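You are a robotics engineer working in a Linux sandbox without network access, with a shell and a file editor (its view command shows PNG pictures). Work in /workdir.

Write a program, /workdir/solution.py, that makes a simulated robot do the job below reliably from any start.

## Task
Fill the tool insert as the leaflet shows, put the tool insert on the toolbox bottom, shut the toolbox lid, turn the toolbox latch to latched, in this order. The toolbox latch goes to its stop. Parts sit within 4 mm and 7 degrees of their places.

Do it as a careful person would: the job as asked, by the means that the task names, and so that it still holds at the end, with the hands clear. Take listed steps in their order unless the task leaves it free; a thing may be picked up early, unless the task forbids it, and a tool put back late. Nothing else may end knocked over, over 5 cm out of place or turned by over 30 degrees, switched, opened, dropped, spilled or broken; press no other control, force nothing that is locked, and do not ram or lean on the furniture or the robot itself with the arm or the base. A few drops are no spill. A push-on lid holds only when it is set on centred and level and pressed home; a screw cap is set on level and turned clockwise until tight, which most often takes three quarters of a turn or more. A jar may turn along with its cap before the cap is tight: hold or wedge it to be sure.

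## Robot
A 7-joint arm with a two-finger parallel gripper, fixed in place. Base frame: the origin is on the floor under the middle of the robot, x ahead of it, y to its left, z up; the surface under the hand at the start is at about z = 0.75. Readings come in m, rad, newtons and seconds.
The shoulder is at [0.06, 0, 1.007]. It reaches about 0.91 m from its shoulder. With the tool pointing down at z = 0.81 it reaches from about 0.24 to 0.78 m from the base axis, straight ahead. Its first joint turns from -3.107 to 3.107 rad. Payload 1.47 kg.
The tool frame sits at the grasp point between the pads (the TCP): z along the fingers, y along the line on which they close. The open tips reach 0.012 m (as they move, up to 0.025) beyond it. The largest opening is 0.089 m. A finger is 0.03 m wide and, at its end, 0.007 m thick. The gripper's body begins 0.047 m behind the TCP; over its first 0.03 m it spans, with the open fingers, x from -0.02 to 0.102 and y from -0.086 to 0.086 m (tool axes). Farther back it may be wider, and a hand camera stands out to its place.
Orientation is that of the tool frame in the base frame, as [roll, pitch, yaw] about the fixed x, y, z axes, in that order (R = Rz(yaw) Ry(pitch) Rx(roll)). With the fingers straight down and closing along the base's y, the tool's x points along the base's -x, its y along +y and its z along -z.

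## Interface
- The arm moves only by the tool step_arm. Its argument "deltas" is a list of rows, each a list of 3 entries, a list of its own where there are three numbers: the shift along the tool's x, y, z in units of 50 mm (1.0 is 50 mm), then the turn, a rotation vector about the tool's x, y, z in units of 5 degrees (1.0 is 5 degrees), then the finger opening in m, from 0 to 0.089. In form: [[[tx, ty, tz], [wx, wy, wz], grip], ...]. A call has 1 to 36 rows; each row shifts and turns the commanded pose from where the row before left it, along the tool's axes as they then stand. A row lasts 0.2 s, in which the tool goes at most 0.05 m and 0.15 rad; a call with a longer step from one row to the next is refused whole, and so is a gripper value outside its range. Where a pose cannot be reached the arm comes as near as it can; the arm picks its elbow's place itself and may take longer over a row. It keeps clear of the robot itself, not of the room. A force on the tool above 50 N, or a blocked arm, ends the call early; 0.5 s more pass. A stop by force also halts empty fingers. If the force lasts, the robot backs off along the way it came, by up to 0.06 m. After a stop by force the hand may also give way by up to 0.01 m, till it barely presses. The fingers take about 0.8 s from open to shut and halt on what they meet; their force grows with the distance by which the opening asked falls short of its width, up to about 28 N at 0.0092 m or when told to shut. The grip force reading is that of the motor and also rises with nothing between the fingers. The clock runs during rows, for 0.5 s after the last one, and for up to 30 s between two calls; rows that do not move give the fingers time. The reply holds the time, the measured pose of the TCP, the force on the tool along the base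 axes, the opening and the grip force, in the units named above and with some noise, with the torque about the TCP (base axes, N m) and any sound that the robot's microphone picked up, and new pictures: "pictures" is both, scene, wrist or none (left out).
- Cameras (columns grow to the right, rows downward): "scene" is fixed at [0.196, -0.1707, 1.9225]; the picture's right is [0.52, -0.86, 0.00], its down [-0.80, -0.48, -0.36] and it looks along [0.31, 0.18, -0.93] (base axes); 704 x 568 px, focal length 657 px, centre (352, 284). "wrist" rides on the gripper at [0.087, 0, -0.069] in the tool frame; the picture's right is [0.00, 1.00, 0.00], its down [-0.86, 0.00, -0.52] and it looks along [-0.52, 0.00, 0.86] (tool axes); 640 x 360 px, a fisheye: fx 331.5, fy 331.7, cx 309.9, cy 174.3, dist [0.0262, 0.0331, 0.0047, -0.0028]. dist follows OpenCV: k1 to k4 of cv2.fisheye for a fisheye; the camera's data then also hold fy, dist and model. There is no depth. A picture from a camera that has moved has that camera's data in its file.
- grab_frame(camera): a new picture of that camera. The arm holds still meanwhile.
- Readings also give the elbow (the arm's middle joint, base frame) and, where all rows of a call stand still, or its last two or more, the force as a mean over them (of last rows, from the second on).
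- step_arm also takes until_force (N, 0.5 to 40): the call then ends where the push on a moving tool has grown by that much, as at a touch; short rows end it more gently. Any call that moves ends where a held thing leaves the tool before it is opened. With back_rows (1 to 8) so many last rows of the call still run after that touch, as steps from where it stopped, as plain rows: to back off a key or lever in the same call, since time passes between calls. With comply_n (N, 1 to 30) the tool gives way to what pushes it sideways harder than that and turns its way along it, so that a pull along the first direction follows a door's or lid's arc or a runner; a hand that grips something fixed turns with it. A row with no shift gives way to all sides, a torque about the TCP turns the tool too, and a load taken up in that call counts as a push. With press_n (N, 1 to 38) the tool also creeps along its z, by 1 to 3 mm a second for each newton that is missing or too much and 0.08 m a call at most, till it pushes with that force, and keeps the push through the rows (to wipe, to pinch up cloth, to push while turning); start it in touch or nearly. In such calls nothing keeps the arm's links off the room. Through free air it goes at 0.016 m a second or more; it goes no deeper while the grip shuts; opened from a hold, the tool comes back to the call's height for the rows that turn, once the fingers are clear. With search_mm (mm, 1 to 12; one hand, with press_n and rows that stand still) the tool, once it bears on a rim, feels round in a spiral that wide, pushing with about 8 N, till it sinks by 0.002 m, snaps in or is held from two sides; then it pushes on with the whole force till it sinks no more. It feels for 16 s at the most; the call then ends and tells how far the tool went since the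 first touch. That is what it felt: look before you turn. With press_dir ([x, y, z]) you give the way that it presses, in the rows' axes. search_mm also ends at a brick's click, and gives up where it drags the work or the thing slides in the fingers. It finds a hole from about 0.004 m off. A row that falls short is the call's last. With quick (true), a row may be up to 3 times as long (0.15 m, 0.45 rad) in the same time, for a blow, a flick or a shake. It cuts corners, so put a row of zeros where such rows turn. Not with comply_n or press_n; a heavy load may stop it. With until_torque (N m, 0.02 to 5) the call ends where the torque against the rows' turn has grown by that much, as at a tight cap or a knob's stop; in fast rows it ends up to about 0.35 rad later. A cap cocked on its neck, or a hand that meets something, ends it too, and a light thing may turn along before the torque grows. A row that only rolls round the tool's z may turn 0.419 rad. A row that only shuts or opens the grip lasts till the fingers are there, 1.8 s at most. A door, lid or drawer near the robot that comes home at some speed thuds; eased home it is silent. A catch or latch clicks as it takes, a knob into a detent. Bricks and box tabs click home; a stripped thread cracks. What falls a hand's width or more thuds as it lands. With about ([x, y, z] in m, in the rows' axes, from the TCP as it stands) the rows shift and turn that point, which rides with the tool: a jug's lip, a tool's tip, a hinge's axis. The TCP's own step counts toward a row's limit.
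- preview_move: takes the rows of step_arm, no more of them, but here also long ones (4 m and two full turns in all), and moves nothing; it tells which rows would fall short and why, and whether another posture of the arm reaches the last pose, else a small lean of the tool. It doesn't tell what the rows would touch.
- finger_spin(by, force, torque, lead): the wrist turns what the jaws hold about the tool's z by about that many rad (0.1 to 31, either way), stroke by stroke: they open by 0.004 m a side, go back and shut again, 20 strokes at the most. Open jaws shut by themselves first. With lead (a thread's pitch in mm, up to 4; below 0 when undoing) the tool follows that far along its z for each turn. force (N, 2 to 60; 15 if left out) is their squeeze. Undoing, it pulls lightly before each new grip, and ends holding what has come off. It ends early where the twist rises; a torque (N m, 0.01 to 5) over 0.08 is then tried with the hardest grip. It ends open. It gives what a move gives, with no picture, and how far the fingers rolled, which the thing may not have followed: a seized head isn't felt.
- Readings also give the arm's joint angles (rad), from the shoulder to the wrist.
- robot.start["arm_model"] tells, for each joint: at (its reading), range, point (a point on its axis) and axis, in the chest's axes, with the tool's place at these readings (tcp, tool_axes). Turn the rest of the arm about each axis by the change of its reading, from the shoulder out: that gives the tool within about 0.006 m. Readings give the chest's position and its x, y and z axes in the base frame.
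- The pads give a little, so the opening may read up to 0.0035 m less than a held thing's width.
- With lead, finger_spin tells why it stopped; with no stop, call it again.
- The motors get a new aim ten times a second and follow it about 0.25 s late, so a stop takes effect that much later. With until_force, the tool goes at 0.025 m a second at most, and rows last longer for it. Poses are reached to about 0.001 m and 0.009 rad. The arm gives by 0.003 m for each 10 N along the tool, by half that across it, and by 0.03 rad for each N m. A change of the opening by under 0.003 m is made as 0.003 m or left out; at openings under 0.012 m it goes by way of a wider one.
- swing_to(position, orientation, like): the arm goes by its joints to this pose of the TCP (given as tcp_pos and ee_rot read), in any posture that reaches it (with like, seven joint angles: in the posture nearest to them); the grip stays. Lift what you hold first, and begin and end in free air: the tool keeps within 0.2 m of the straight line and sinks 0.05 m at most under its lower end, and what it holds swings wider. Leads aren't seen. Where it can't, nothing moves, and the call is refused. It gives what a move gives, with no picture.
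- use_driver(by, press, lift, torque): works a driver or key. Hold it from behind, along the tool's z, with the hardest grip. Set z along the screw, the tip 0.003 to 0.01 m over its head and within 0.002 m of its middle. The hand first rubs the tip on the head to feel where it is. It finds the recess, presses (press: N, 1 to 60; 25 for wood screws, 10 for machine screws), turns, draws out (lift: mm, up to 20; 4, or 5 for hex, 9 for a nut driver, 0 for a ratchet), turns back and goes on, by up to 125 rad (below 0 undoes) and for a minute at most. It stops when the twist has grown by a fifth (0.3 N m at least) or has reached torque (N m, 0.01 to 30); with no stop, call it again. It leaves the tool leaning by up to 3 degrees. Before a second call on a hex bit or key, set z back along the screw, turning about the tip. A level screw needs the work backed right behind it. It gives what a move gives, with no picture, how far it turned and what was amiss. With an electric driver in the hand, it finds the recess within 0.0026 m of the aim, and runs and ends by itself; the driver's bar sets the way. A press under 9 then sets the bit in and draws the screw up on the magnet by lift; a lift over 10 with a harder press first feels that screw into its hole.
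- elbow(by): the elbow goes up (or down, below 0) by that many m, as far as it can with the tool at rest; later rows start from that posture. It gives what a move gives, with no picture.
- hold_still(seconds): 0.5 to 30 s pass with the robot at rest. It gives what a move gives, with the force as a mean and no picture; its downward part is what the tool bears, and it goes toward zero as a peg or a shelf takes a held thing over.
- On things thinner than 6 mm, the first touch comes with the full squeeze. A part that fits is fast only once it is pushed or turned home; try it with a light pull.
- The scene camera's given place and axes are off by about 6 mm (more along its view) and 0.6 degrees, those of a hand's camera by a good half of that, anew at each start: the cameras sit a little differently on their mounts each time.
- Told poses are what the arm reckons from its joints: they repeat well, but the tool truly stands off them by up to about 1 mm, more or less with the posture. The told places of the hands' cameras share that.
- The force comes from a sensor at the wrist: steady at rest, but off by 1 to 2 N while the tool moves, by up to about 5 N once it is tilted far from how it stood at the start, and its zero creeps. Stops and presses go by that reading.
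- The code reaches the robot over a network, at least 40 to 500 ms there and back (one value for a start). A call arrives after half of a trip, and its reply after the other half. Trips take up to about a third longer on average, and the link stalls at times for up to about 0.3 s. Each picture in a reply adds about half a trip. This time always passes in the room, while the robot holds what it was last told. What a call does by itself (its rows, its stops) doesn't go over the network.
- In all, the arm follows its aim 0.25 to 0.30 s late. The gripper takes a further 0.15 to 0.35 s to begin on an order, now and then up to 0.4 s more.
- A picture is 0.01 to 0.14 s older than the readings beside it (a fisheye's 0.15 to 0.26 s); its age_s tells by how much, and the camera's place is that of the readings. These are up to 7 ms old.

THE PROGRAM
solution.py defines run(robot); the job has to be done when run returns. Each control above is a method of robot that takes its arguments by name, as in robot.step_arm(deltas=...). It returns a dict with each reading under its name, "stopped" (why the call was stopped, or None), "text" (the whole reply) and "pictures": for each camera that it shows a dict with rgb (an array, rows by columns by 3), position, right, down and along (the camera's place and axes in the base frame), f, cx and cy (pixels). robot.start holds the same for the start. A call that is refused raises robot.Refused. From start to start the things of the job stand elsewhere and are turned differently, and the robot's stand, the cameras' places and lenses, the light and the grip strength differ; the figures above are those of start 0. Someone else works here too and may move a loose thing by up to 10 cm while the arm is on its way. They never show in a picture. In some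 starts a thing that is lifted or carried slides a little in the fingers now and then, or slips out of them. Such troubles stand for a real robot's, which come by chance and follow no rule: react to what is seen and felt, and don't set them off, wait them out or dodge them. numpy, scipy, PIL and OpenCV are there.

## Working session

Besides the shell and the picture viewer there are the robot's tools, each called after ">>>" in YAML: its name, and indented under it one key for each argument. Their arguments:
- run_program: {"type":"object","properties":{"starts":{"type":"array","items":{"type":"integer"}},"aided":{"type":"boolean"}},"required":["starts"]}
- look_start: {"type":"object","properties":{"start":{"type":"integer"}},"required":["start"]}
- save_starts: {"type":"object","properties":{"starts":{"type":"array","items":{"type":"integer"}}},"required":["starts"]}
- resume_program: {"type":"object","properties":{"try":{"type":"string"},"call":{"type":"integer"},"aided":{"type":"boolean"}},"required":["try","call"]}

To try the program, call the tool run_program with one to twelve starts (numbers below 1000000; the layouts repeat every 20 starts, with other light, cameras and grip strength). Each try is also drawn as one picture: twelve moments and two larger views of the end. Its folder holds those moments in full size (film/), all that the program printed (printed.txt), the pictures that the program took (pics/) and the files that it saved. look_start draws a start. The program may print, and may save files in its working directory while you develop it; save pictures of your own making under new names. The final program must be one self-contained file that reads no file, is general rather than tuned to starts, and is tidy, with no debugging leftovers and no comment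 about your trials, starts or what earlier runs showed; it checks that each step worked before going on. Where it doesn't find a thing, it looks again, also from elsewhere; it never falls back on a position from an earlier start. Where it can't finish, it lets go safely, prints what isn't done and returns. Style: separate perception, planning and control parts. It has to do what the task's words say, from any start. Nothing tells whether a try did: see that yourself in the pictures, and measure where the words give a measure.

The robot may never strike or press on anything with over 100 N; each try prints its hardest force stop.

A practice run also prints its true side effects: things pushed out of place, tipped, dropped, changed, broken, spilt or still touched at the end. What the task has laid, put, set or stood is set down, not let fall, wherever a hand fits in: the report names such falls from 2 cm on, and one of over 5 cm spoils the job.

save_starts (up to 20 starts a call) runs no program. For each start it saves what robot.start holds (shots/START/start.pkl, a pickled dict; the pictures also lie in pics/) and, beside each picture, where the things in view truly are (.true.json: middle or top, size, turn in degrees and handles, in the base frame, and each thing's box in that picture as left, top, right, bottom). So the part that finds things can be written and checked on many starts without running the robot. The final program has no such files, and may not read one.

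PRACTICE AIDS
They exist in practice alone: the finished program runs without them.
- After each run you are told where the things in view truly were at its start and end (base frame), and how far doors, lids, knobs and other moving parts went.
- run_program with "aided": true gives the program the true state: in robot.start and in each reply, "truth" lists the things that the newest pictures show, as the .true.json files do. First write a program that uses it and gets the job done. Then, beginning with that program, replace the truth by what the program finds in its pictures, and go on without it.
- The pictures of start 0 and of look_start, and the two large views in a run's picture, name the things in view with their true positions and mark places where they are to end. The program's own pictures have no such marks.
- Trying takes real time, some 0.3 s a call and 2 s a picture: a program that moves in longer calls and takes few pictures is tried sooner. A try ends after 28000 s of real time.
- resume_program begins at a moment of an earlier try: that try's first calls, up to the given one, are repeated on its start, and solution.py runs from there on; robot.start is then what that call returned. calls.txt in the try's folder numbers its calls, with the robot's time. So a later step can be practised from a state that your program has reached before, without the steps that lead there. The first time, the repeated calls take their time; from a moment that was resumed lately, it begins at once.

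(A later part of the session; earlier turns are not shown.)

```bash
cd /workdir; cat src/e_job.py
```

```text
# ======================================================================================
# The job
# ======================================================================================

class Setback(Exception):
    """A step didn't work."""


class NoWay(Setback):
    """The arm has no way to a pose."""


class Worker:
    """The robot's skills: it travels, finds things, and takes and puts them."""
    SIDES = np.array([0, 25, -25, 50, -50, 80, -80, 120, -120, 180]) * DEG

    def __init__(self, robot):
        self.arm, self.camera, self.scene = Arm(robot), Camera(), Scene()
        self.kinematics = Kinematics(robot.start)
        self.planner = Planner(self.kinematics, self.scene)
        self.errand = None      # the errand of the thing in the hand
        self.held = None        # that thing's pose in the hand

    @property
    def carried(self):
        return self.errand and self.errand.thing

    def on_table(self, bearing, radius):
        return (self.kinematics.shoulder + apply(turn(z=bearing), (radius, 0, 0))) * (1, 1, 0) + TABLE * UP

    # ---- Travelling

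    def feel_load(self):
        """Note where the thing in the hand now is, or that it has slipped out."""
        thing = self.carried
        if thing:
            pose = self.arm.pose @ self.held
            self.scene.place(thing, pose)
            if self.arm.gap < 0.45 * thing.width:
                self.errand = None
                self.scene.place(thing, shift(*pose[:2, 3]) @ turn(z=heading_of(pose)) @ thing.rests[0])
                raise Setback(f"the {thing.name} slipped out of the fingers")

    def move(self, *poses, **options):
        arrived = self.arm.move(*poses, **options)
        self.feel_load()
        if not arrived:
            raise Setback("the hand was stopped on its way")

    def lower(self, *poses, step=3.0):
        self.move(*poses, step=step, turn_step=1.5 * DEG, until_force=5)

    def swing(self, hand, joints, halvings=2):
        start = self.arm.joints
        arrived = self.arm.swing(hand, joints)
        self.feel_load()
        if not arrived:
            if self.arm.stopped:
                raise Setback("the arm was stopped on its way")
            if not halvings:
                raise NoWay("the arm couldn't swing over")
            middle = (start + joints) / 2
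            self.swing(self.kinematics.forward(middle)[0], middle, halvings - 1)
            self.swing(hand, joints, halvings - 1)

    def travel(self, hand, joints):
        if joints is None:
            raise NoWay("the place is out of reach")
        route = self.planner.route(self.arm.joints, joints, self.arm.gap, self.carried)
        if self.carried is INSERT:
            poses = self.planner.level_carry(self.arm.joints, route, self.held)
            self.move(*poses[:-1], hand, step=14, turn_step=4 * DEG, until_force=10)
            return
        for stop in route:
            self.swing(hand if stop is joints else self.kinematics.forward(stop)[0], stop)

    def back_off(self):
        """Come free after a setback: open what holds nothing, and go up."""
        if not self.carried:
            self.arm.fingers(max(self.arm.opening, min(self.arm.gap + 8, 89)))
        if self.arm.aim[2, 2] > -np.cos(45 * DEG):
            self.arm.move(drawn_back(self.arm.aim), step=5.0, until_force=10)
        lift = TABLE + 90 - lowest_point(self.arm.aim, self.arm.gap)
        if lift > 0:
            self.arm.move(shift(z=lift) @ self.arm.aim, step=5.0, until_force=10)

    # ---- Finding things

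    def look(self):
        view = View(self.arm.look(), self.camera, self.arm.pose, self.arm.gap)
        self.feel_load()
        return view

    def look_at(self, target, distance, heading, pitches):
        """A view of the target from about this side, or None if there is no safe one."""
        found = self.planner.viewpoint(target, distance, heading + self.SIDES, pitches, self.arm.gap, self.carried)
        try:
            self.travel(*found or (None, None))
        except NoWay:
            return None
        return self.look()

    def close_view(self, thing, side):
        """A view from one of two sides that together tell the thing's pose well."""
        pose = self.scene[thing]
        target, heading = pose[:3, 3], heading_of(pose)
        if thing is OPEN_TOOLBOX:
            return self.look_at(apply(pose, (45, 0, 115)), 290, heading, (31, 20, 45) if side > 0 else (65, 55, 45))
        if thing is SHUT_TOOLBOX:
            return self.look_at(apply(pose, (-40, 0, 100)), 280, heading, (45, 55, 31) if side > 0 else (75, 65, 55))
        if thing.is_socket and not stands(pose):
            return self.look_at(target, 160, heading + (side < 0) * np.pi, (-10, 0, 10))
        if thing.is_socket or thing is BOARD:
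            distance, pitches = (170, (5, 15, 25)) if thing.is_socket else (210, (-5, 5, 15))
            return self.look_at(target, distance, self.kinematics.bearing(target) + side * 70 * DEG, pitches)
        return self.look_at(target, 230 if thing is INSERT else 190, heading + side * 90 * DEG, (5, 15, 31))

    def close_views(self, thing):
        return list(filter(None, [self.close_view(thing, side) for side in (1, -1)]))

    def sight(self, thing, views, target, span=130):
        """Find the thing in the views: where it was last seen, else up to `span` from the target."""
        fit = locate(thing, self.scene[thing], views, self.scene.known(thing)) if thing in self.scene else None
        if views and (fit is None or np.mean(fit.support) < 0.72 or fit.colour < 0.2):
            found = detect(thing, views, square_around(target, span), self.scene.known(*self.scene.group(thing)))
            fit = max(filter(None, (fit, found)), key=lambda fit: fit.score, default=None)
        if fit:
            self.scene.place(thing, fit.pose)
        return fit is not None

    def sight_neighbours(self, thing, views):
        target = self.scene[thing][:3, 3]
        for part in PARTS:
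            if part not in (thing, self.carried, *self.scene.seated):
                if norm(self.scene[part][:3, 3] - target) < 120 if part in self.scene else part.is_socket == thing.is_socket:
                    self.sight(part, views, target)

    def measure(self, thing):
        """Fit the thing in two close views, and anew if they were badly aimed. Returns the views, or None."""
        for _ in range(3):
            expected, views = self.scene[thing], self.close_views(thing)
            if not self.sight(thing, views, expected[:3, 3]):
                return None
            distance, angle = apart(expected, self.scene[thing])
            if distance < 25 and np.sin(angle) < 0.4:
                break
        self.sight_neighbours(thing, views)
        return views

    def find(self, thing):
        """Measure the thing where it was last seen; failing that, look for it round there and all over the table."""
        views = thing in self.scene and self.measure(thing)
        last = self.scene[thing if thing in self.scene else INSERT][:3, 3]
        targets = [self.on_table(bearing * DEG, radius) for bearing in range(-100, 76, 25) for radius in (420, 660)]
        distance = 300 if isinstance(thing, Part) else 450
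        for target in [last, *sorted(targets, key=lambda target: norm(target - last))]:
            if not views:
                view = self.look_at(target, distance, self.kinematics.bearing(target), (15, 31, 45))
                views = view and self.sight(thing, [view], target, 0.8 * distance) and self.measure(thing)
        if not views:
            raise Setback(f"the {thing.name} can't be found")
        return views

    def keep_up_with(self, thing, view):
        """Correct the thing's pose by a view on the way to it."""
        pose = self.scene[thing]
        fit = track(thing, pose, [view], (3, 3, 0, 0, 0, 0.05 * (not stands(pose))), 6, self.scene.known(thing))
        if fit is None:
            raise Setback(f"the {thing.name} isn't where it was")
        self.scene.place(thing, fit.pose)

    # ---- Taking and putting

    def take(self, errand, grasp):
        thing = errand.thing
        self.scene.seated.discard(thing)
        self.arm.fingers(thing.width + OPEN_TO_TAKE)
        way = self.planner.way_to_grasp(errand, grasp)
        self.travel(way[0], self.planner.posture(way, self.scene.obstacles(thing)))
        for stage, step in ((1, 4.0), (2, 1.5)):
            self.keep_up_with(thing, self.look())
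            self.lower(self.planner.way_to_grasp(errand, grasp)[stage], step=step)
        self.arm.fingers(0)
        if not thing.width - 5.5 < self.arm.gap < thing.width + 2:
            raise Setback(f"the fingers didn't get hold of the {thing.name}")
        self.errand, self.held = errand, inv(self.arm.pose) @ self.scene[thing]
        if thing is not INSERT:
            self.held = pinched(self.held)
        self.check_hold(self.look(), resting=True)
        self.move(*self.planner.way_down(errand, self.arm.aim)[-2::-1], step=6.0)

    def check_hold(self, view, resting=False):
        """See how the thing now lies in the fingers."""
        thing = self.carried
        pads = self.arm.pose @ shift(z=finger_tip(thing.width) - 5)
        fit = track_in_hand(thing, self.scene[thing], view, pads, self.scene.known(thing), resting)
        if fit:
            self.held = inv(self.arm.pose) @ fit.pose
            self.feel_load()

    def put(self):
        errand, thing = self.errand, self.carried
        found = self.planner.place_for(errand, self.held) or self.planner.place_for(errand, self.held, give=2.0)
        if found is None:
            raise Setback(f"the {thing.name} can't be put in its place as it is held")
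        way = self.planner.way_to_place(errand, found[1], self.held)
        self.travel(way[0], self.planner.posture(way, self.scene.obstacles(thing)))
        for stage in (0, 1):
            if stage:
                self.lower(way[1], step=4.0)
            view = self.look()
            self.check_hold(view)
            if errand.carrier:
                self.keep_up_with(errand.carrier, view)
            way = self.planner.way_to_place(errand, found[1], self.held)
        self.lower(*way[1:-1], shift(z=13) @ way[-1], step=1.5)
        self.set_down(way[-1])
        if errand.carrier:
            self.make_sure_it_is_down(found[1])
        self.let_go()
        self.move(*way[-2::-1], step=6.0)

    def set_down(self, hand):
        """Go the last stretch by touch."""
        aim = shift(*0.7 * self.arm.lag(self.held[:3, 3])) @ hand
        self.arm.move(shift(z=12.5) @ aim, shift(z=-3) @ aim, step=0.6, until_force=3.5)
        self.feel_load()

    def make_sure_it_is_down(self, place):
        """After an early touch, see whether the thing has slid in the fingers; a socket on its peg feels round."""
        thing = self.carried
        limit = (self.planner.carrier_pose(self.errand) @ place)[2, 3] + 4
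        if self.scene[thing][2, 3] > limit:
            self.check_hold(self.look())
        if self.scene[thing][2, 3] > limit and thing.is_socket:
            self.arm.feel_for_hole(3, 8)
            self.feel_load()
        if self.scene[thing][2, 3] > limit:
            raise Setback(f"the {thing.name} didn't go down into its place")

    def let_go(self):
        self.arm.fingers(self.carried.width + OPEN_TO_LEAVE)
        self.errand = None

    def deliver(self):
        """Put the thing in the hand in its place. After a setback, look anew, but never tilt the insert for it."""
        for tries_left in (2, 1, 0):
            try:
                return self.put()
            except Setback as setback:
                if not (self.carried and tries_left) or self.errand.carrier is OPEN_TOOLBOX:
                    raise
                print("Setback:", setback)
                self.back_off()
                if self.errand.carrier:
                    self.find(self.errand.carrier)

    def put_aside(self, taken_from):
        """Put the thing in the hand on a free spot, the insert back; failing that, down where it is."""
        thing = self.carried
        self.back_off()
        self.errand = (Errand(INSERT, [], [(0.0, taken_from)], None, STRAIGHT_DOWN) if thing is INSERT
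                       else self.planner.table_errand(thing, [], thing.rests))
        try:
            self.deliver()
        finally:
            if self.carried:
                self.arm.move(shift(z=TABLE - lowest_point(self.arm.aim, self.arm.gap)) @ self.arm.aim,
                              step=2.0, until_force=3.5)
                self.feel_load()
                self.let_go()

    def do_errand(self, errands):
        """Do the first of the errands for which there is a grasp. It ends with the hand empty."""
        thing = errands[0].thing
        for errand in errands:
            grasp, taken_from = self.planner.grasp_for(errand), self.scene[thing]
            if grasp is not None:
                try:
                    self.take(errand, grasp)
                    return self.deliver()
                finally:
                    if self.carried:
                        self.put_aside(taken_from)
        raise Setback(f"the {thing.name} can't be got at")

    # ---- Moving what is hinged to the toolbox; the ways are given in its frame

    def begin_at(self, toolbox, way):
        """Go to the beginning of the way in a posture that allows all of it."""
        poses = [self.scene[toolbox] @ hand for hand in way]
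        for joints in self.planner.easy_postures(poses, self.scene.obstacles(toolbox)):
            self.travel(poses[0], joints)
            if self.arm.can_follow(poses[::len(poses) // 35 + 1][1:] + poses[-1:]):
                self.keep_up_with(toolbox, self.look())
                return
        raise Setback("the arm has no posture for this move")

    def along(self, toolbox, way, **options):
        self.move(*(self.scene[toolbox] @ hand for hand in way), **options)

    def lead(self, toolbox, way, squeezed):
        """Pinch what is at the way's start, lead it along if it is there, and draw back."""
        self.arm.fingers(OPEN_AT_TOOLBOX)
        self.begin_at(toolbox, [drawn_back(way[0]), *way, drawn_back(way[-1])])
        try:
            self.along(toolbox, way[:1], step=3.0, until_force=5)
            self.arm.fingers(squeezed)
            if self.arm.gap > squeezed + 1:
                self.along(toolbox, way[1:])
        finally:
            self.arm.fingers(OPEN_AT_TOOLBOX)
            self.arm.move(drawn_back(self.arm.aim), step=8.0)


class Job(Worker):
    """The task's steps, each with its check."""

    def attempt(self, step, *things, tries):
        """Repeat a step until it tells that it is done."""
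        trouble = "its check failed"
        for _ in range(tries):
            try:
                if step(*things):
                    return
            except Setback as setback:
                trouble = setback
                print("Setback:", setback)
                self.back_off()
        raise Setback(trouble)

    def survey(self):
        """Look over the table from high up until the insert and the toolbox are found. Returns the views."""
        shots = []
        for bearings in ((30, -5, -40, -70), (-105, 65), (100, -140)):
            for bearing in np.array(bearings) * DEG:
                self.travel(*self.planner.viewpoint(self.on_table(bearing, 560), 470, [bearing], [31], self.arm.gap)
                            or (None, None))
                shots.append((self.arm.look(), self.camera, self.arm.pose, self.arm.gap))
            self.camera.balance([shot[0] for shot in shots[:3]])
            views, area = [View(*shot) for shot in shots], square_around(self.kinematics.shoulder, 900)
            self.scene.clear()
            for thing, cell in ((OPEN_TOOLBOX, 8), (LEAFLET, 8), (INSERT, 4), (BOARD, 4)):
                score, pose = search(thing, thing.rests[0], views, area, cell, self.scene.known())[0]
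                if score > 0.5:
                    self.scene[thing] = pose
            if INSERT in self.scene and OPEN_TOOLBOX in self.scene:
                return views
        raise Setback("the tool insert and the open toolbox can't both be found")

    def learn_camera_mount(self):
        """Calibrate the camera by views of the insert from above and from four sides."""
        target = self.scene[INSERT][:3, 3]
        view = self.look_at(target, 300, self.kinematics.bearing(target), (31, 20))
        score, pose = search(INSERT, INSERT.rests[0], [view], square_around(target, 150), 3)[0] if view else (0, None)
        if score < 0.4:
            raise Setback("the tool insert isn't where it was")
        self.scene[INSERT] = pose
        views = [self.look_at(apply(pose, (60, 0, 0)), 190, heading_of(pose) + side * DEG, (15, 0, 25))
                 for side in (-90, 0, 90, 180)]
        pose = calibrate(self.camera, INSERT, pose, [view, *filter(None, views)])
        if pose is None:
            raise Setback("the views of the tool insert don't agree")
        self.scene[INSERT] = pose

    def take_stock(self):
        """Note where the things are, and where the table is free."""
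        overview = self.survey()
        self.learn_camera_mount()
        for part in SCREWDRIVERS:
            self.sight(part, overview, self.on_table(-40 * DEG, 520), 480)
        if BOARD in self.scene:
            target, views = self.scene[BOARD][:3, 3], self.close_views(BOARD)
            for thing in (BOARD, *SOCKETS):
                self.sight(thing, views, target)
        spots = [self.on_table(bearing * DEG, radius) for bearing in range(-75, 61, 5) for radius in (420, 480, 540)]
        self.scene.free_spots = bare_table(overview, spots)
        return True

    def note_seat(self, part):
        """Tell whether the part was last seen in its seat, and note it."""
        distance, angle = apart(self.scene[part], self.scene[INSERT] @ part.seat)
        if distance < 3.2 and angle < 5 * DEG:
            self.scene.seated.add(part)
        return part in self.scene.seated

    def check_seat(self, part, views):
        """Tell whether the views show the part in its seat, and note it."""
        self.scene.seated.discard(part)
        fit = track(part, self.scene[INSERT] @ part.seat, views, (3, 3, 1.5, 0, 0.03, 0.03), 6, self.scene.known(part))
        if fit:
            self.scene[part] = fit.pose
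        return fit is not None and self.note_seat(part)

    def seat(self, part):
        """Bring the part into its seat, or one step nearer to it. Tells whether it is seated."""
        views = self.find(part)
        if part.is_socket:
            self.scene[part] = hex_first(part, self.scene[part], views)
        if beyond(INSERT, self.scene[part][:3, 3], self.scene.known()) < 0:
            self.keep_up_with(INSERT, views[-1])
            if self.note_seat(part):
                return True
        self.do_errand(self.planner.errands_for(part))
        if apart(self.scene[part], self.scene[INSERT] @ part.seat)[0] > 15:
            return False
        view = self.look()
        self.keep_up_with(INSERT, view)
        return self.check_seat(part, [view])

    def fill_insert(self):
        for part in PARTS:
            if part not in self.scene.seated:
                self.attempt(self.seat, part, tries=12)
        views = self.find(INSERT)
        return all([self.check_seat(part, views) for part in PARTS])

    def insert_is_stowed(self):
        offset = apply(inv(self.scene[OPEN_TOOLBOX]), self.scene[INSERT][:3, 3])
        return norm(offset[:2]) < 8 and offset[2] < BOX_FLOOR + 7

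    def parts_stayed_seated(self):
        """Look down into the toolbox from several sides, until each part has shown in its seat."""
        unseen, target = PARTS, self.scene[INSERT][:3, 3]
        for side in (0, 90, -90, 45, -45):
            view = self.look_at(target, 260, heading_of(self.scene[OPEN_TOOLBOX]) + side * DEG, (31, 25, 38))
            if view and self.sight(INSERT, [view], target, 40):
                unseen = [part for part in unseen if not self.check_seat(part, [view])]
            if not unseen:
                return True
        return False

    def stow_insert(self):
        self.find(OPEN_TOOLBOX)
        if not self.insert_is_stowed():
            self.attempt(self.fill_insert, tries=2)
            self.do_errand([stow_errand()])
        return self.parts_stayed_seated() and self.insert_is_stowed()

    def lid_is_shut(self):
        """Measure the toolbox as a shut one; if it doesn't look so, note it as open again."""
        self.scene[SHUT_TOOLBOX] = self.scene.pop(OPEN_TOOLBOX)
        if not self.measure(SHUT_TOOLBOX):
            self.scene[OPEN_TOOLBOX] = self.scene.pop(SHUT_TOOLBOX)
        return SHUT_TOOLBOX in self.scene

    def shut_lid(self):
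        self.find(OPEN_TOOLBOX)
        try:
            self.lead(OPEN_TOOLBOX, lid_arc(), 31)
        except Setback as setback:
            print("Setback:", setback)
        self.arm.heard = ""
        return self.lid_is_shut()

    def push_latch_up(self):
        way = latch_push()
        self.arm.fingers(0)
        self.begin_at(SHUT_TOOLBOX, way)
        self.along(SHUT_TOOLBOX, way[1:2], step=6.0, until_force=8)
        self.along(SHUT_TOOLBOX, way[2:-1], step=2.0)
        self.along(SHUT_TOOLBOX, way[-1:], step=8.0)

    def turn_latch(self):
        self.lead(SHUT_TOOLBOX, latch_lift(), 33)
        self.push_latch_up()
        self.lead(SHUT_TOOLBOX, latch_twist(), 30)
        views = self.find(SHUT_TOOLBOX)
        return "click" in self.arm.heard and tab_is_covered(self.scene[SHUT_TOOLBOX], views)

    def run(self):
        steps = {"finding the things": self.take_stock, "filling the tool insert": self.fill_insert,
                 "putting the insert into the toolbox": self.stow_insert,
                 "shutting the lid": self.shut_lid, "latching the toolbox": self.turn_latch}
        for index, step in enumerate(steps.values()):
            try:
                self.attempt(step, tries=3)
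            except Setback as setback:
                print(f"Not done: {', '.join(list(steps)[index:])} ({setback}).")
                return
        print("Done.")


def run(robot):
    Job(robot).run()
```

```bash
cd /workdir; cat src/c_planning.py
```

```text
# ======================================================================================
# Planning
# ======================================================================================

class Kinematics:
    """The arm's joints, from the model that the robot gives of itself."""
    LEVER = 150.0           # mm that count as much as one radian of the tool's turn
    STRAIGHT_ELBOW = 0.47

    def __init__(self, start):
        model = start["arm_model"]
        chest = frame(np.transpose(start["chest axes"]), 1000 * np.array(start["chest position"]))
        tool_axes = Rotation.from_matrix(np.transpose(model["tool_axes"])).as_matrix()
        self.given_at = np.array(model["at"])
        self.points = apply(chest, 1000 * np.array(model["point"]))
        self.axes = unit(np.array(model["axis"]) @ chest[:3, :3].T)
        self.tool = chest @ frame(tool_axes, 1000 * np.array(model["tcp"]))
        self.low, self.high = np.array(model["range"]).T
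        self.low[3] = self.STRAIGHT_ELBOW
        self.shoulder = self.points[0]

    def forward(self, joints):
        """The tool's pose, and a point and the direction of each joint's axis."""
        rotation, offset = np.eye(3), np.zeros(3)
        points, axes = [], []
        for point, axis, angle in zip(self.points, self.axes, joints - self.given_at):
            points.append(rotation @ point + offset)
            axes.append(rotation @ axis)
            rotation = rotation @ cv2.Rodrigues(axis * angle)[0]
            offset = points[-1] - rotation @ point
        return frame(rotation, offset) @ self.tool, np.array(points), np.array(axes)

    def _miss(self, joints, goal):
        tool, points, axes = self.forward(joints)
        miss = np.r_[goal[:3, 3] - tool[:3, 3], self.LEVER * turn_vector(goal[:3, :3] @ tool[:3, :3].T)]
        return miss, np.c_[np.cross(axes, tool[:3, 3] - points), self.LEVER * axes].T

    def bearing(self, point):
        return np.arctan2(point[1] - self.shoulder[1], point[0] - self.shoulder[0])

    def margin(self, joints):
        return min(np.min(joints - self.low), np.min(self.high - joints))

    def may_reach(self, goal):
        """A quick test that rules out goals far out of reach."""
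        return norm(apply(goal, (0, 0, -247)) - self.shoulder) < 740

    def nearest(self, goal, joints, swivel):
        """Joints near the given ones that come closest to the goal, and by how much they miss it."""
        joints = np.array(joints, float)
        for _ in range(40):
            miss, jacobian = self._miss(joints, goal)
            liked = np.clip(joints, self.low + 0.2, self.high - 0.2)
            weights = np.where(liked == joints, 0.0, 400.0)
            liked[2], weights[2] = swivel, 0.3
            step = np.linalg.solve(jacobian.T @ jacobian + np.diag(weights + 0.05),
                                   jacobian.T @ miss + weights * (liked - joints))
            joints += step * min(1.0, 0.35 / (np.abs(step).max() + 1e-9))
            if np.abs(step).max() < 1e-3:
                break
        return joints, norm(self._miss(joints, goal)[0])

    def solve(self, goal, swivel=0.0):
        """An elbow-up posture for the goal, clear of the joints' limits, or None."""
        bearing = self.bearing(goal[:3, 3])
        spin = wrap(bearing - np.arctan2(goal[0, 1], -goal[1, 1]))
        found = []
        for last in (spin, spin - np.copysign(2 * np.pi, spin)):
            if abs(last) < np.pi + 0.3:
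                joints, miss = self.nearest(goal, (bearing, 0.5, swivel, 1.8, 0.0, 1.3, last), swivel)
                if miss < 0.5 and self.margin(joints) > 0.13 and abs(joints[2] - swivel) < 0.9:
                    found.append(joints)
        return min(found, key=lambda joints: abs(joints[2] - swivel), default=None)

    def follow(self, joints, poses):
        """The postures that straight moves through these poses lead to, or None."""
        path = []
        for pose in poses:
            for _ in range(30):
                miss, jacobian = self._miss(joints, pose)
                if norm(miss) < 0.3:
                    break
                step = jacobian.T @ np.linalg.solve(jacobian @ jacobian.T + 25 * np.eye(6), miss)
                joints = joints + step * min(1.0, 0.1 / np.abs(step).max())
            if norm(miss) > 0.3 or self.margin(joints) < 0.05:
                return None
            path.append(joints)
        return path


def spheres_at(points, radius):
    return np.c_[points, np.broadcast_to(radius, len(points))]


def moved(pose, spheres):
    return spheres_at(apply(pose, spheres[:, :3]), spheres[:, 3])


def box_surface(bounds, spacing, faces=(0, 1, 2)):
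    """Points on those of the box's faces that are square to these axes."""
    points = lattice(*(np.linspace(a, b, int(np.ceil((b - a) / spacing)) + 1) for a, b in bounds.T))
    return points[((points == bounds[0]) | (points == bounds[1]))[:, faces].any(axis=1)]


def box_top(bounds, spacing):
    return box_surface(box(*bounds.T[:2], bounds[[1, 1], 2]), spacing)


@functools.cache
def spheres_of(thing):
    """Spheres that stand for the thing in its own frame; the large things are padded."""
    if thing.is_socket:
        ring = np.roll(circle(12), 1, axis=1) * (thing.width / 2 - 1)
        return spheres_at(np.vstack([ring + (x, 0, 0) for x in (-11.5, 0, 11.5)]), 1.0)
    if thing in SCREWDRIVERS:
        along = np.arange(thing.profile[0, 0] + 3, thing.profile[-1, 0], 4.0)
        return spheres_at(lattice(along, [0], [0]), thing.radius(along) + 0.3)
    if thing is INSERT:
        pegs = [(*socket.seat[:2, 3], PEG_HEIGHT - 2.5, 2.5) for socket in SOCKETS]
        points = np.vstack([box_top(b, 4.0) for b in INSERT_BOXES] + [box_top(PLATE, 6.0)])
        return np.vstack([spheres_at(points, 0.0), pegs])
    if thing is BOARD:
        return spheres_at(box_top(BOARD_SLAB + [[-3, -3, 0], [3, 3, 0]], 5.0), 0.0)
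    if thing is LEAFLET:
        return spheres_at(apply(LEAFLET_LEAN, box_top(LEAFLET_CARD, 20.0)), 10.0)
    is_open = thing is OPEN_TOOLBOX
    points = [box_surface(BOX_BODY, 20.0, (0, 1)), apply(lid_pose(LID_OPEN * is_open), box_surface(LID_BODY, 20.0)),
              box_surface(OPEN_TRAY if is_open else LATCH_SWEEP, 20.0)]
    return spheres_at(np.vstack(points), 10.0)


def box_distance(points, boxes):
    """Signed distances from each box to each point."""
    boxes = np.asarray(boxes)[:, None]
    beyond = np.maximum(boxes[:, :, 0] - points, points - boxes[:, :, 1])
    return norm(np.maximum(beyond, 0), axis=-1) + np.minimum(beyond.max(axis=-1), 0)


def hand_clearance(hand, gap, obstacles, within=45.0):
    """The least distance of the hand from the obstacles, up to `within`."""
    boxes = np.array(hand_boxes(gap))
    local = moved(inv(hand), obstacles)
    pad = within + local[:, 3:]
    local = local[((local[:, :3] > boxes.min(axis=(0, 1)) - pad) & (local[:, :3] < boxes.max(axis=(0, 1)) + pad)).all(1)]
    return (box_distance(local[:, :3], boxes) - local[:, 3]).min(initial=within)


def sphere_clearance(spheres, obstacles):
    distances = cdist(spheres[:, :3], obstacles[:, :3]) - spheres[:, 3:] - obstacles[:, 3]
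    return min(distances.min(initial=np.inf), (spheres[:, 2] - spheres[:, 3]).min() - TABLE)


def lowest_point(hand, gap):
    return apply(hand, corners(hand_boxes(gap)))[:, 2].min()


class Scene(dict):
    """The pose at which each thing was last seen."""

    def __init__(self):
        super().__init__()
        self.seated = set()         # the parts that ride in the insert
        self.free_spots = []

    def group(self, thing):
        return [thing, *self.seated] if thing is INSERT else [thing]

    def place(self, thing, pose):
        """Set the thing's pose, and move along what rides in it."""
        for rider in self.group(thing)[1:]:
            self[rider] = pose @ inv(self[thing]) @ self[rider]
        self[thing] = pose

    def known(self, *without):
        return [(thing, pose) for thing, pose in self.items() if thing not in without]

    def spheres(self, things):
        return np.vstack([np.zeros((0, 4))] + [moved(self[thing], spheres_of(thing)) for thing in things])

    def obstacles(self, without=None):
        return self.spheres([thing for thing in self if thing not in self.group(without)])


# ---- Ways to hold things and places to put them

HOVER = 70.0
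OPEN_TO_TAKE = 9.0
OPEN_TO_LEAVE = 4.0
STRAIGHT_DOWN = np.array([(0, 0, HOVER), (0, 0, 25), (0, 0, 0)])
UNDER_THE_HANDLE = np.array([(-6, 0, HOVER), (-6, 0, 25), (-6, 0, 17), (0, 0, 13), (0, 0, 0)])
PAST_THE_TRAY = np.array([(-3.5, 0, 150), (-3.5, 0, 100), (-3.5, 0, 62), (0, 0, 46), (0, 0, 0)])


@dataclass
class Errand:
    """A thing's way from where it is to one of several places."""
    thing: Thing
    holds: list             # (cost, the thing's pose in the hand)
    places: list            # (cost, the thing's pose on the carrier)
    carrier: Thing = None   # None for the table
    way_in: np.ndarray = None       # offsets from the place, along the carrier's axes, from the hover down


def hold(pose, point, hand, gap, depth):
    """How a thing at this pose lies in a hand, turned so, whose lowest corner is `depth` under the point."""
    hand = shift(*point) @ hand @ shift(z=-finger_tip(gap))
    return inv(shift(z=point[2] - depth - lowest_point(hand, gap)) @ hand) @ pose


def level_holds(part, pitches, slides):
    """Holds across a part that lies along the x axis."""
    pose = frame(part.rests[-1][:3, :3])
    depths = {min(8.0, part.width / 2 - spare) for spare in (2.0, 3.5)} | {3.5}
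    return [(abs(pitch / 10) ** 1.5 + (slide / 8) ** 2 + 2 * (max(depths) - depth) ** 0.5 + 0.5 * (heading == 0),
             hold(pose, apply(pose, (part.grip_at + slide, 0, 0)), hand_pose(heading, pitch * DEG), part.width, depth))
            for heading, pitch, slide, depth in itertools.product((0, np.pi), pitches, slides, depths)]


def upright_holds(socket):
    pose = axis_pose((0, 0, 0), 0.0, np.pi / 2)
    return [((pitch / 10) ** 2 + (slide / 6) ** 2 + (15 - depth) / 3,
             hold(pose, (slide, 0, 12.5), hand_pose(0.0, pitch * DEG), socket.width, depth))
            for pitch, slide, depth in itertools.product((0, -10, 10, 20), (0, -6, 6, 10), (15.0, 11.0))]


def tilting_holds(socket, hex_up):
    """Holds that leave the hand clear of the table with the socket lying, and standing hex end up or down."""
    pose = turn(z=0.0 if hex_up else np.pi)
    return [(cost, hold(pose, (slide, 0, 0), hand_pose(np.pi, pitch * DEG), socket.width, socket.width / 2 - 1.5))
            for cost, slide, pitch in ((0.0, -2.0, 63), (1.0, -0.7, 55))]


def handle_holds():
    return [(abs(pitch) / 10, hold(np.eye(4), HANDLE.mean(axis=0), hand_pose(heading, pitch * DEG), INSERT.width, 12.0))
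            for heading, pitch in itertools.product((np.pi / 2, -np.pi / 2), (0, -10, 10, 20))]


def pinched(held):
    """The pose that a part takes once the flat pads have drawn its axis into their middle plane."""
    axis = unit(held[:3, 0] * (1, 0, 1))
    side = np.array([0.0, -np.copysign(1.0, axis[0]), 0.0])
    return frame(np.c_[axis, side, np.cross(axis, side)], held[:3, 3] * (1, 0, 1))


def stances(thing, pose, rolls=(0,)):
    """The pose, turned about the thing's axis in the ways that leave it the same, with their costs."""
    if thing.is_socket and stands(pose):
        return [(0.0, pose @ turn(x=spin)) for spin in np.arange(0, 360, 15) * DEG]
    return [(3 * (roll / 10) ** 2, pose @ turn(x=roll * DEG)) for roll in rolls]


def seat_errand(part):
    holds = upright_holds(part) if part.is_socket else level_holds(part, (0, -10, 10, -20, 20, 30), (0, -8, 8))
    return Errand(part, holds, stances(part, part.seat), INSERT, UNDER_THE_HANDLE if part is TESTER else STRAIGHT_DOWN)


def stow_errand():
    places = [(0.0, shift(2.5, 0, BOX_FLOOR + PLATE_TOP) @ turn(z=side * np.pi / 2)) for side in (1, -1)]
    return Errand(INSERT, handle_holds(), places, OPEN_TOOLBOX, PAST_THE_TRAY)


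# ---- The hand's paths at the lid and the latch, in the toolbox's frame

OPEN_AT_TOOLBOX = 48.0


def on_lid_tab(angle):
    """The hand as it pinches the lid's tab; it pitches so as to stay clear of the lid and the table."""
    radius = np.interp(angle, (105 * DEG, LID_OPEN), (148.7, 149.5))
    pitch = np.interp(angle, (0, 65 * DEG, LID_OPEN), (80 * DEG, 100 * DEG, 45 * DEG))
    return shift(*apply(lid_pose(angle), (-radius, 0, 4.5))) @ hand_pose(0.0, pitch) @ shift(12.5, 0, -21.5)


def lid_arc():
    """The lid's way from open to shut; it is eased home."""
    return [on_lid_tab(angle * DEG) for angle in np.r_[np.arange(120, 5, -2.5), np.arange(5, -0.1, -0.5)]]


def drawn_back(hand):
    return hand @ shift(z=-40)


def latch_lift():
    """The pinch that swings the hanging latch out."""
    pinch = shift(*apply(turn(y=8 * DEG), (0, 0, -24))) @ hand_pose(0.0, 70 * DEG) @ shift(-4, 0, -18)
    return [shift(*LATCH_PIVOT) @ turn(y=angle * DEG) @ pinch for angle in range(0, 61, 3)]


def latch_push():
    """The path on which the shut fingers push the latch up from below."""
    return [shift(*LATCH_PIVOT) @ shift(x, 0, z) @ hand_pose(0.0, 70 * DEG) @ shift(-15.5, 0, -25)
            for x, z in ((-55, -29), (-12, -29), (-13, -22), (-14, -15), (-17, -5), (-18, 4), (-55, -6))]


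def latch_twist():
    """The pinch that twists the latch over its catch to its stop, without pushing the box."""
    pinch = shift(z=12) @ hand_pose(0.0, 4 * DEG) @ shift(-15.5, 0, -24.5)
    return [shift(*LATCH_PIVOT) @ turn(y=-angle * DEG) @ pinch for angle in range(47, -8, -2)]


class Planner:
    def __init__(self, kinematics, scene):
        self.kinematics = kinematics
        self.scene = scene

    def arm_clearance(self, joints, obstacles):
        tool, points, _ = self.kinematics.forward(joints)
        wrist = apply(tool, lattice([0], [0], (-170, -210, -247)))
        return sphere_clearance(spheres_at(np.vstack([wrist, np.linspace(points[5], points[3], 9)]), 48.0), obstacles)

    def clearance(self, joints, gap, obstacles, load=None):
        """Least distance of the arm, the hand and what it holds from all else."""
        hand = self.kinematics.forward(joints)[0]
        least = min(hand_clearance(hand, gap, obstacles), lowest_point(hand, gap) - TABLE,
                    self.arm_clearance(joints, obstacles))
        return least if load is None else min(least, sphere_clearance(moved(hand, load), obstacles))

    def posture(self, poses, obstacles, swivel=0.0):
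        """Joints for the first pose from which straight moves lead through the others, or None."""
        joints = self.kinematics.solve(poses[0], swivel)
        path = None if joints is None else self.kinematics.follow(joints, poses)
        return joints if path is not None and all(self.arm_clearance(q, obstacles) > 5 for q in path) else None

    def easy_postures(self, poses, obstacles):
        """Postures for the first pose from which straight moves lead through the others, the easiest first."""
        rated = []
        for swivel in (0.0, 0.3, -0.3, 0.6, -0.6, 0.9, -0.9):
            joints = self.posture(poses, obstacles, swivel)
            if joints is not None:
                path = self.kinematics.follow(joints, poses)
                margin = min(0.45, *map(self.kinematics.margin, path))
                rated.append((0.02 * np.abs(np.diff(path, axis=0)).sum() + 0.05 * abs(swivel) - margin, joints))
        return [joints for _, joints in sorted(rated, key=lambda option: option[0])]

    def route(self, start, goal, gap, held=None):
        """Postures to go through from start to goal, as low as is safe."""
        obstacles, load = self.scene.obstacles(without=held), None
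        ends = [self.kinematics.forward(q)[0] for q in (start, goal)]
        if held is not None:
            load = moved(inv(ends[0]), self.scene.spheres(self.scene.group(held)))
            load = load[::len(load) // 250 + 1]
        at_ends = [self.clearance(q, gap, obstacles, load) for q in (start, goal)]

        def raised(joints, level):
            hand = self.kinematics.forward(joints)[0]
            inward = unit((self.kinematics.shoulder - hand[:3, 3]) * (1, 1, 0))
            for retreat in (0, 25, 50, 100) if level > hand[2, 3] + 5 else ():
                above = shift(*(retreat * inward + (level - hand[2, 3]) * UP)) @ hand
                found, miss = self.kinematics.nearest(above, joints, joints[2])
                if miss < 1 and self.kinematics.margin(found) > 0.1:
                    return found
            return joints

        def spare_room(postures):
            """Clearance beyond what is asked: 25 mm, less close to the two ends."""
            least = np.inf
            for a, b in zip(postures, postures[1:]):
                for joints in np.linspace(a, b, int(np.abs((b - a) * (8, 8, 5, 5, 3, 3, 2)).max() * 4) + 3)[1:]:
                    hand = self.kinematics.forward(joints)[0]
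                    asked = min(25.0, *(room - 3 + 0.15 * norm((hand - end)[:2, 3])
                                        for room, end in zip(at_ends, ends)))
                    least = min(least, self.clearance(joints, gap, obstacles, load) - asked)
                    if least < -20:
                        return least
            return least

        options = []
        for level in (0, 840, 870, 910, 960, 1020, 1080, 1150):
            postures = [start, raised(start, level), raised(goal, level), goal]
            postures = [start] + [b for a, b in zip(postures, postures[1:]) if a is not b]
            options.append((spare_room(postures), level, postures[1:]))
            if options[-1][0] >= 0:
                break
        return max(options, key=lambda option: option[:2])[2]

    def level_carry(self, start, postures, held):
        """The hand's poses on a route, set so that the thing held in this way stays level."""
        poses = []
        for a, b in zip([start, *postures], postures):
            for joints in np.linspace(a, b, int(np.abs(b - a).max() / 0.15) + 2)[1:]:
                poses.append(level_frame(self.kinematics.forward(joints)[0] @ held) @ inv(held))
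        return poses

    def viewpoint(self, target, distance, headings, pitches, gap, held=None):
        """The first hand pose and posture from which the camera can safely look at the target, or None."""
        obstacles = self.scene.obstacles(without=held)
        for heading, pitch in itertools.product(headings, pitches):
            hand = hand_pose(heading, pitch * DEG)
            hand[:3, 3] = target - apply(hand, CAMERA_AT + distance * CAMERA_LOOKS)
            if hand_clearance(hand, gap, obstacles) > 20 and lowest_point(hand, gap) > TABLE + 35:
                joints = self.posture([hand], obstacles)
                if joints is not None:
                    return hand, joints
        return None

    def carrier_pose(self, errand):
        return self.scene[errand.carrier] if errand.carrier else np.eye(4)

    def way_down(self, errand, hand):
        """The hand's poses from the hover down to this one, with the errand's thing in it."""
        return [shift(*self.carrier_pose(errand)[:3, :3] @ offset) @ hand for offset in errand.way_in]

    def way_to_place(self, errand, place, held):
        return self.way_down(errand, self.carrier_pose(errand) @ place @ inv(held))

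    def way_to_grasp(self, errand, grasp):
        """The empty hand's poses from the hover down to this grasp, which is given in the thing's frame."""
        return [shift(z=height) @ self.scene[errand.thing] @ grasp for height in (errand.way_in[0, 2], 25, 0)]

    @staticmethod
    def _crowding(way, gap, obstacles, give):
        """The cost of coming down this way, by how little room it leaves."""
        room = np.inf if lowest_point(way[-1], gap) + give > TABLE + 1 else -np.inf
        for hand in way[::-1]:
            if room + give >= 0.3:
                room = min(room, hand_clearance(hand, gap, obstacles, within=3.5))
        return np.inf if room + give < 0.3 else 0.8 * (3.5 - room) ** 2

    def _cheapest(self, options, gap, obstacles, limit, give=0.0):
        """Of the (cost, choice, way), the (cost with crowding, choice) that is least and in reach, or None."""
        rated = [(cost + self._crowding(way, gap, obstacles, give), choice, way) for cost, choice, way in options
                 if cost < limit and self.kinematics.may_reach(way[-1])]
        for cost, choice, way in sorted(rated, key=lambda option: option[0]):
            if cost < limit and self.posture(way, obstacles) is not None:
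                return cost, choice
        return None

    def place_for(self, errand, held, give=0.0, limit=np.inf):
        """The (cost, place) that suits a thing held so, or None. The fingers may nudge things by `give`."""
        options = [(cost, place, self.way_to_place(errand, place, held)) for cost, place in errand.places]
        thing = errand.thing
        return self._cheapest(options, thing.width + OPEN_TO_LEAVE, self.scene.obstacles(thing), limit, give)

    def grasp_for(self, errand):
        """The best grasp, in the thing's frame, from which the errand can be done, or None."""
        thing, best, least = errand.thing, None, np.inf
        pose, obstacles = self.scene[thing], self.scene.obstacles(thing)
        turns = stances(thing, pose, (0,) if thing is INSERT else (0, -5, 5, -10, 10, -15, 15))
        for cost, held in sorted(errand.holds, key=lambda option: option[0]):
            grasps = [(extra, inv(pose) @ stance @ inv(held)) for extra, stance in turns]
            options = [(extra, grasp, self.way_to_grasp(errand, grasp)) for extra, grasp in grasps]
            take = self._cheapest(options, thing.width + OPEN_TO_TAKE, obstacles, least - cost)
            put = take and self.place_for(errand, held, limit=least - cost - take[0])
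            if put:
                best, least = take[1], cost + take[0] + put[0]
        return best

    def table_errand(self, part, holds, rests):
        """To a free spot of the table, in one of these rests; a lying part lies square to the arm."""
        others = self.scene.obstacles(part)
        spots = [spot for spot in self.scene.free_spots if cdist([spot], others[:, :3]).min() > 95]
        places = []
        for spot, rest in itertools.product(sorted(spots, key=lambda spot: norm(spot - self.scene[part][:3, 3]))[:3], rests):
            for side in (1,) if stands(rest) else (1, -1):
                places += stances(part, shift(*spot[:2]) @ turn(z=self.kinematics.bearing(spot) + side * np.pi / 2) @ rest)
        return Errand(part, holds, places, None, STRAIGHT_DOWN)

    def errands_for(self, part):
        """What may be done next to bring the part to its seat, in order of preference."""
        pose, seating = self.scene[part], seat_errand(part)
        if not part.is_socket or rise_of(pose) > np.pi / 4:
            return [seating, self.table_errand(part, seating.holds, part.rests[:1])]
        if stands(pose):
            return [self.table_errand(part, tilting_holds(part, hex_up=False), part.rests[1:]),
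                    self.table_errand(part, [(cost, held @ turn(z=np.pi)) for cost, held in seating.holds],
                                      [part.rests[0] @ turn(z=np.pi)])]
        return [self.table_errand(part, tilting_holds(part, hex_up=True), part.rests[:1]),
                self.table_errand(part, level_holds(part, (0, -15, 15, 30), (0, -6, 6)), part.rests[1:])]
```

```bash
cd /workdir; cat src/d_control.py; cat dev/hooks.py; cat dev/resume.py
```

```text
# ======================================================================================
# Control
# ======================================================================================

class Arm:
    """Moves the hand and keeps the latest readings."""
    MAX_ROWS = 36

    def __init__(self, robot):
        self.robot = robot
        self.heard = ""
        self._read(robot.start)
        self.aim = self.pose
        self.opening = min(self.gap, 89.0)

    def _read(self, reply):
        rotation = Rotation.from_euler("xyz", reply["ee_rot"]).as_matrix()
        self.pose = frame(rotation, 1000 * np.array(reply["tcp_pos"]))
        self.joints = np.array(reply["joint angles"])
        self.gap = 1000 * reply["finger_gap"]
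        self.stopped = reply["stopped"]
        self.heard += str(reply.get("heard", ""))
        return reply

    def _row(self, step=np.eye(4)):
        return [(step[:3, 3] / 50).tolist(), (turn_vector(step) / (5 * DEG)).tolist(), self.opening / 1000]

    def _rows(self, poses):
        return [self._row(inv(a) @ b) for a, b in zip(poses, poses[1:])]

    def _send(self, rows, pictures="none", **options):
        return self._read(self.robot.step_arm(deltas=rows, pictures=pictures, **options))

    def can_follow(self, poses):
        """Whether the robot expects to get through these poses from where it is."""
        return "every row is in reach" in self.robot.preview_move(deltas=self._rows([self.aim, *poses]))["text"]

    def move(self, *poses, step=20.0, turn_step=5 * DEG, **options):
        """Go straight through the poses, at most `step` a row. Tells whether the hand got there."""
        points = [self.aim]
        for pose in poses:
            start = points[-1]
            way, twist = pose[:3, 3] - start[:3, 3], turn_vector(inv(start) @ pose)
            count = max(1, int(np.ceil(max(norm(way) / step, norm(twist) / turn_step) - 1e-6)))
            points += [shift(*way * i / count) @ start @ turn(*twist * i / count) for i in range(1, count + 1)]
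        for first in range(0, len(points) - 1, self.MAX_ROWS):
            stretch = points[first:first + self.MAX_ROWS + 1]
            self._send(self._rows(stretch), **options)
            off = inv(stretch[-1]) @ self.pose
            if self.stopped or norm(off[:3, 3]) > 6 or norm(turn_vector(off)) > 4 * DEG:
                self.aim = self.pose
                return False
            self.aim = stretch[-1]
        return True

    def lag(self, point):
        """By how much this point of the hand is short of its aim, along the table."""
        return (apply(self.aim, point) - apply(self.pose, point)) * (1, 1, 0)

    def feel_for_hole(self, radius, force):
        """Press straight down and feel round until what the hand holds sinks."""
        self._send([self._row()] * 5, press_n=force, search_mm=radius, press_dir=(-self.aim[2, :3]).tolist())
        self.aim = self.pose

    def swing(self, pose, joints):
        """Go by the joints to this pose in this posture. Tells whether the hand got there."""
        try:
            self._read(self.robot.swing_to(position=(pose[:3, 3] / 1000).tolist(),
                                           orientation=Rotation.from_matrix(pose[:3, :3]).as_euler("xyz").tolist(),
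                                           like=joints.tolist()))
        except self.robot.Refused:
            return False
        arrived = not self.stopped and norm((self.pose - pose)[:3, 3]) < 8
        self.aim = pose if arrived else self.pose
        return arrived

    def fingers(self, opening):
        self.opening = float(opening)
        self._send([self._row()] * 4)

    def look(self):
        """A picture of the wrist camera with the hand at rest."""
        return self._send([self._row()] * 3, pictures="wrist")["pictures"]["wrist"]



# ---- dev hooks
np.set_printoptions(precision=1,suppress=True,linewidth=200)
JOB=[None]; QUIET=[0]
def _d(a,b,axes=None):
    axes=level_frame(a) if axes is None else axes
    return np.r_[(b[:3,3]-a[:3,3])@axes[:3,:3], turn_vector(b@inv(a))@axes[:3,:3]/DEG]
def _pk(known): return [(t.name,t is SHUT_TOOLBOX,p) for t,p in known]
_track=track
def track(thing,guess,views,leeway,reach=8.0,known=(),axes=None):
    import sys
    if QUIET[0]: return _track(thing,guess,views,leeway,reach,known,axes)
    who=sys._getframe(1).f_code.co_name
    keep=[]; global fit_outline; _f=fit_outline
    def spy(*a,**k):
        keep.append(_f(*a,**k)); return keep[-1]
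    fit_outline=spy
    try: f=_track(thing,guess,views,leeway,reach,known,axes)
    finally: fit_outline=_f
    g=keep[0] if keep else None
    if views: LOG[-1].setdefault('fits',[]).append(dict(who=who,thing=thing.name,shut=thing is SHUT_TOOLBOX,guess=guess,pose=g and g.pose,support=g and g.support,strain=g and g.strain,colour=g and g.colour,ok=f is not None,leeway=leeway,axes=axes,views=[v.index for v in views],mount=views[0].camera.mount.copy(),gains=views[0].camera.gains,known=_pk(known)))
    dbg('  fit',who[:7],thing.name[:10],'ok' if f else 'FAIL',*(() if g is None else (np.round(100*np.array(g.support)).astype(int),'c%.2f'%g.colour,'s%.1f'%g.strain,_d(guess,g.pose,axes))))
    return f
_detect=detect
def detect(thing,views,area,known):
    t=time.time(); QUIET[0]+=1
    try: f=_detect(thing,views,area,known)
    finally: QUIET[0]-=1
    LOG[-1].setdefault('detects',[]).append(dict(thing=thing.name,shut=thing is SHUT_TOOLBOX,pose=f and f.pose,area=area,views=[v.index for v in views],mount=views[0].camera.mount.copy(),gains=views[0].camera.gains,known=_pk(known)))
    dbg('  detect',thing.name[:10],*(['NONE'] if f is None else (np.round(100*np.array(f.support)).astype(int),'c%.2f'%f.colour,'s%.1f'%f.strain,f.pose[:3,3],'%d/%d'%(heading_of(f.pose)/DEG,rise_of(f.pose)/DEG))),'%.1fs'%(time.time()-t)); return f
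_hex=hex_evidence
def hex_evidence(socket,pose,view):
    e=_hex(socket,pose,view); dbg('  hex',socket.name[:6],'%d/%d'%(heading_of(pose)/DEG,rise_of(pose)/DEG),'%.2f'%e); return e
_View=View
class View(_View):
    def __init__(s,picture,*a):
        _View.__init__(s,picture,*a); s.index=picture.get('index')
def _wrap(cls,name):
    f=getattr(cls,name)
    def g(self,*a,**k):
        JOB[0]=self; tag(name+' '+' '.join(getattr(x,'name','') or getattr(getattr(x,'thing',None),'name','') for x in a))
        if name in('seat','fill_insert','stow_insert','shut_lid','turn_latch'):
            LOG[-1]['state']=dict(step=name,mount=self.camera.mount.copy(),gains=self.camera.gains,known=_pk(self.scene.known()),seated=[t.name for t in self.scene.seated],spots=self.scene.free_spots,opening=self.arm.opening)
        dbg('==',TAG[0],'@%d'%(len(LOG)-1), self.carried.name if self.carried else '')
        try: return f(self,*a,**k)
        except Setback as e:
            if not hasattr(e,'said'): e.said=1; dbg('!! SETBACK',e,'@%d'%(len(LOG)-1))
            raise
    setattr(cls,name,g)
for _n in ('find','take','put','back_off','put_aside','lead'): _wrap(Worker,_n)
for _n in ('survey','learn_camera_mount','take_stock','seat','fill_insert','stow_insert','shut_lid','turn_latch'): _wrap(Job,_n)
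_tab=tab_is_covered
def tab_is_covered(pose,views):
    dbg('  tab',[colour_share(view,"lid",apply(pose,SHUT_TAB),()).mean().round(2) for view in views]); return _tab(pose,views)

# ---- dev resume
def run(robot):
    import glob, pickle
    s=robot.start; hit=None
    for f in sorted(glob.glob('/workdir/runs/0*/log.pkl'))[::-1]:
        L=pickle.load(open(f,'rb'))
        if L[0]['r']['t']>1: continue
        near=[e for e in L if 'state' in e and 't' in e['r'] and norm(np.array(e['r']['tcp_pos'])-s['tcp_pos'])<0.002 and norm(np.array(e['r']['joint angles'])-s['joint angles'])<0.03]
        if near: hit=min(near,key=lambda e:abs(e['r']['t']-s['t'])); break
    st=hit['state']; dbg('resume',f,st['step'],hit['r']['t'],s['t'])
    robot.start.update({k:L[0]['r'][k] for k in ('arm_model','chest axes','chest position')})
    job=Job(robot); T={t.name:t for t in (*PARTS,INSERT,BOARD,LEAFLET,OPEN_TOOLBOX)}; T['toolbox']=OPEN_TOOLBOX
    job.camera.mount,job.camera.gains=st['mount'],st['gains']
    for n,shut,p in st['known']: job.scene[SHUT_TOOLBOX if shut else T[n]]=p
    job.scene.seated={T[n] for n in st['seated']}; job.scene.free_spots=st['spots']; job.arm.opening=st['opening']
    order=['take_stock','fill_insert','stow_insert','shut_lid','turn_latch']
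    for n in order[:order.index(st['step'].replace('seat','fill_insert'))]: setattr(job,n,lambda:True)
    job.run()
```

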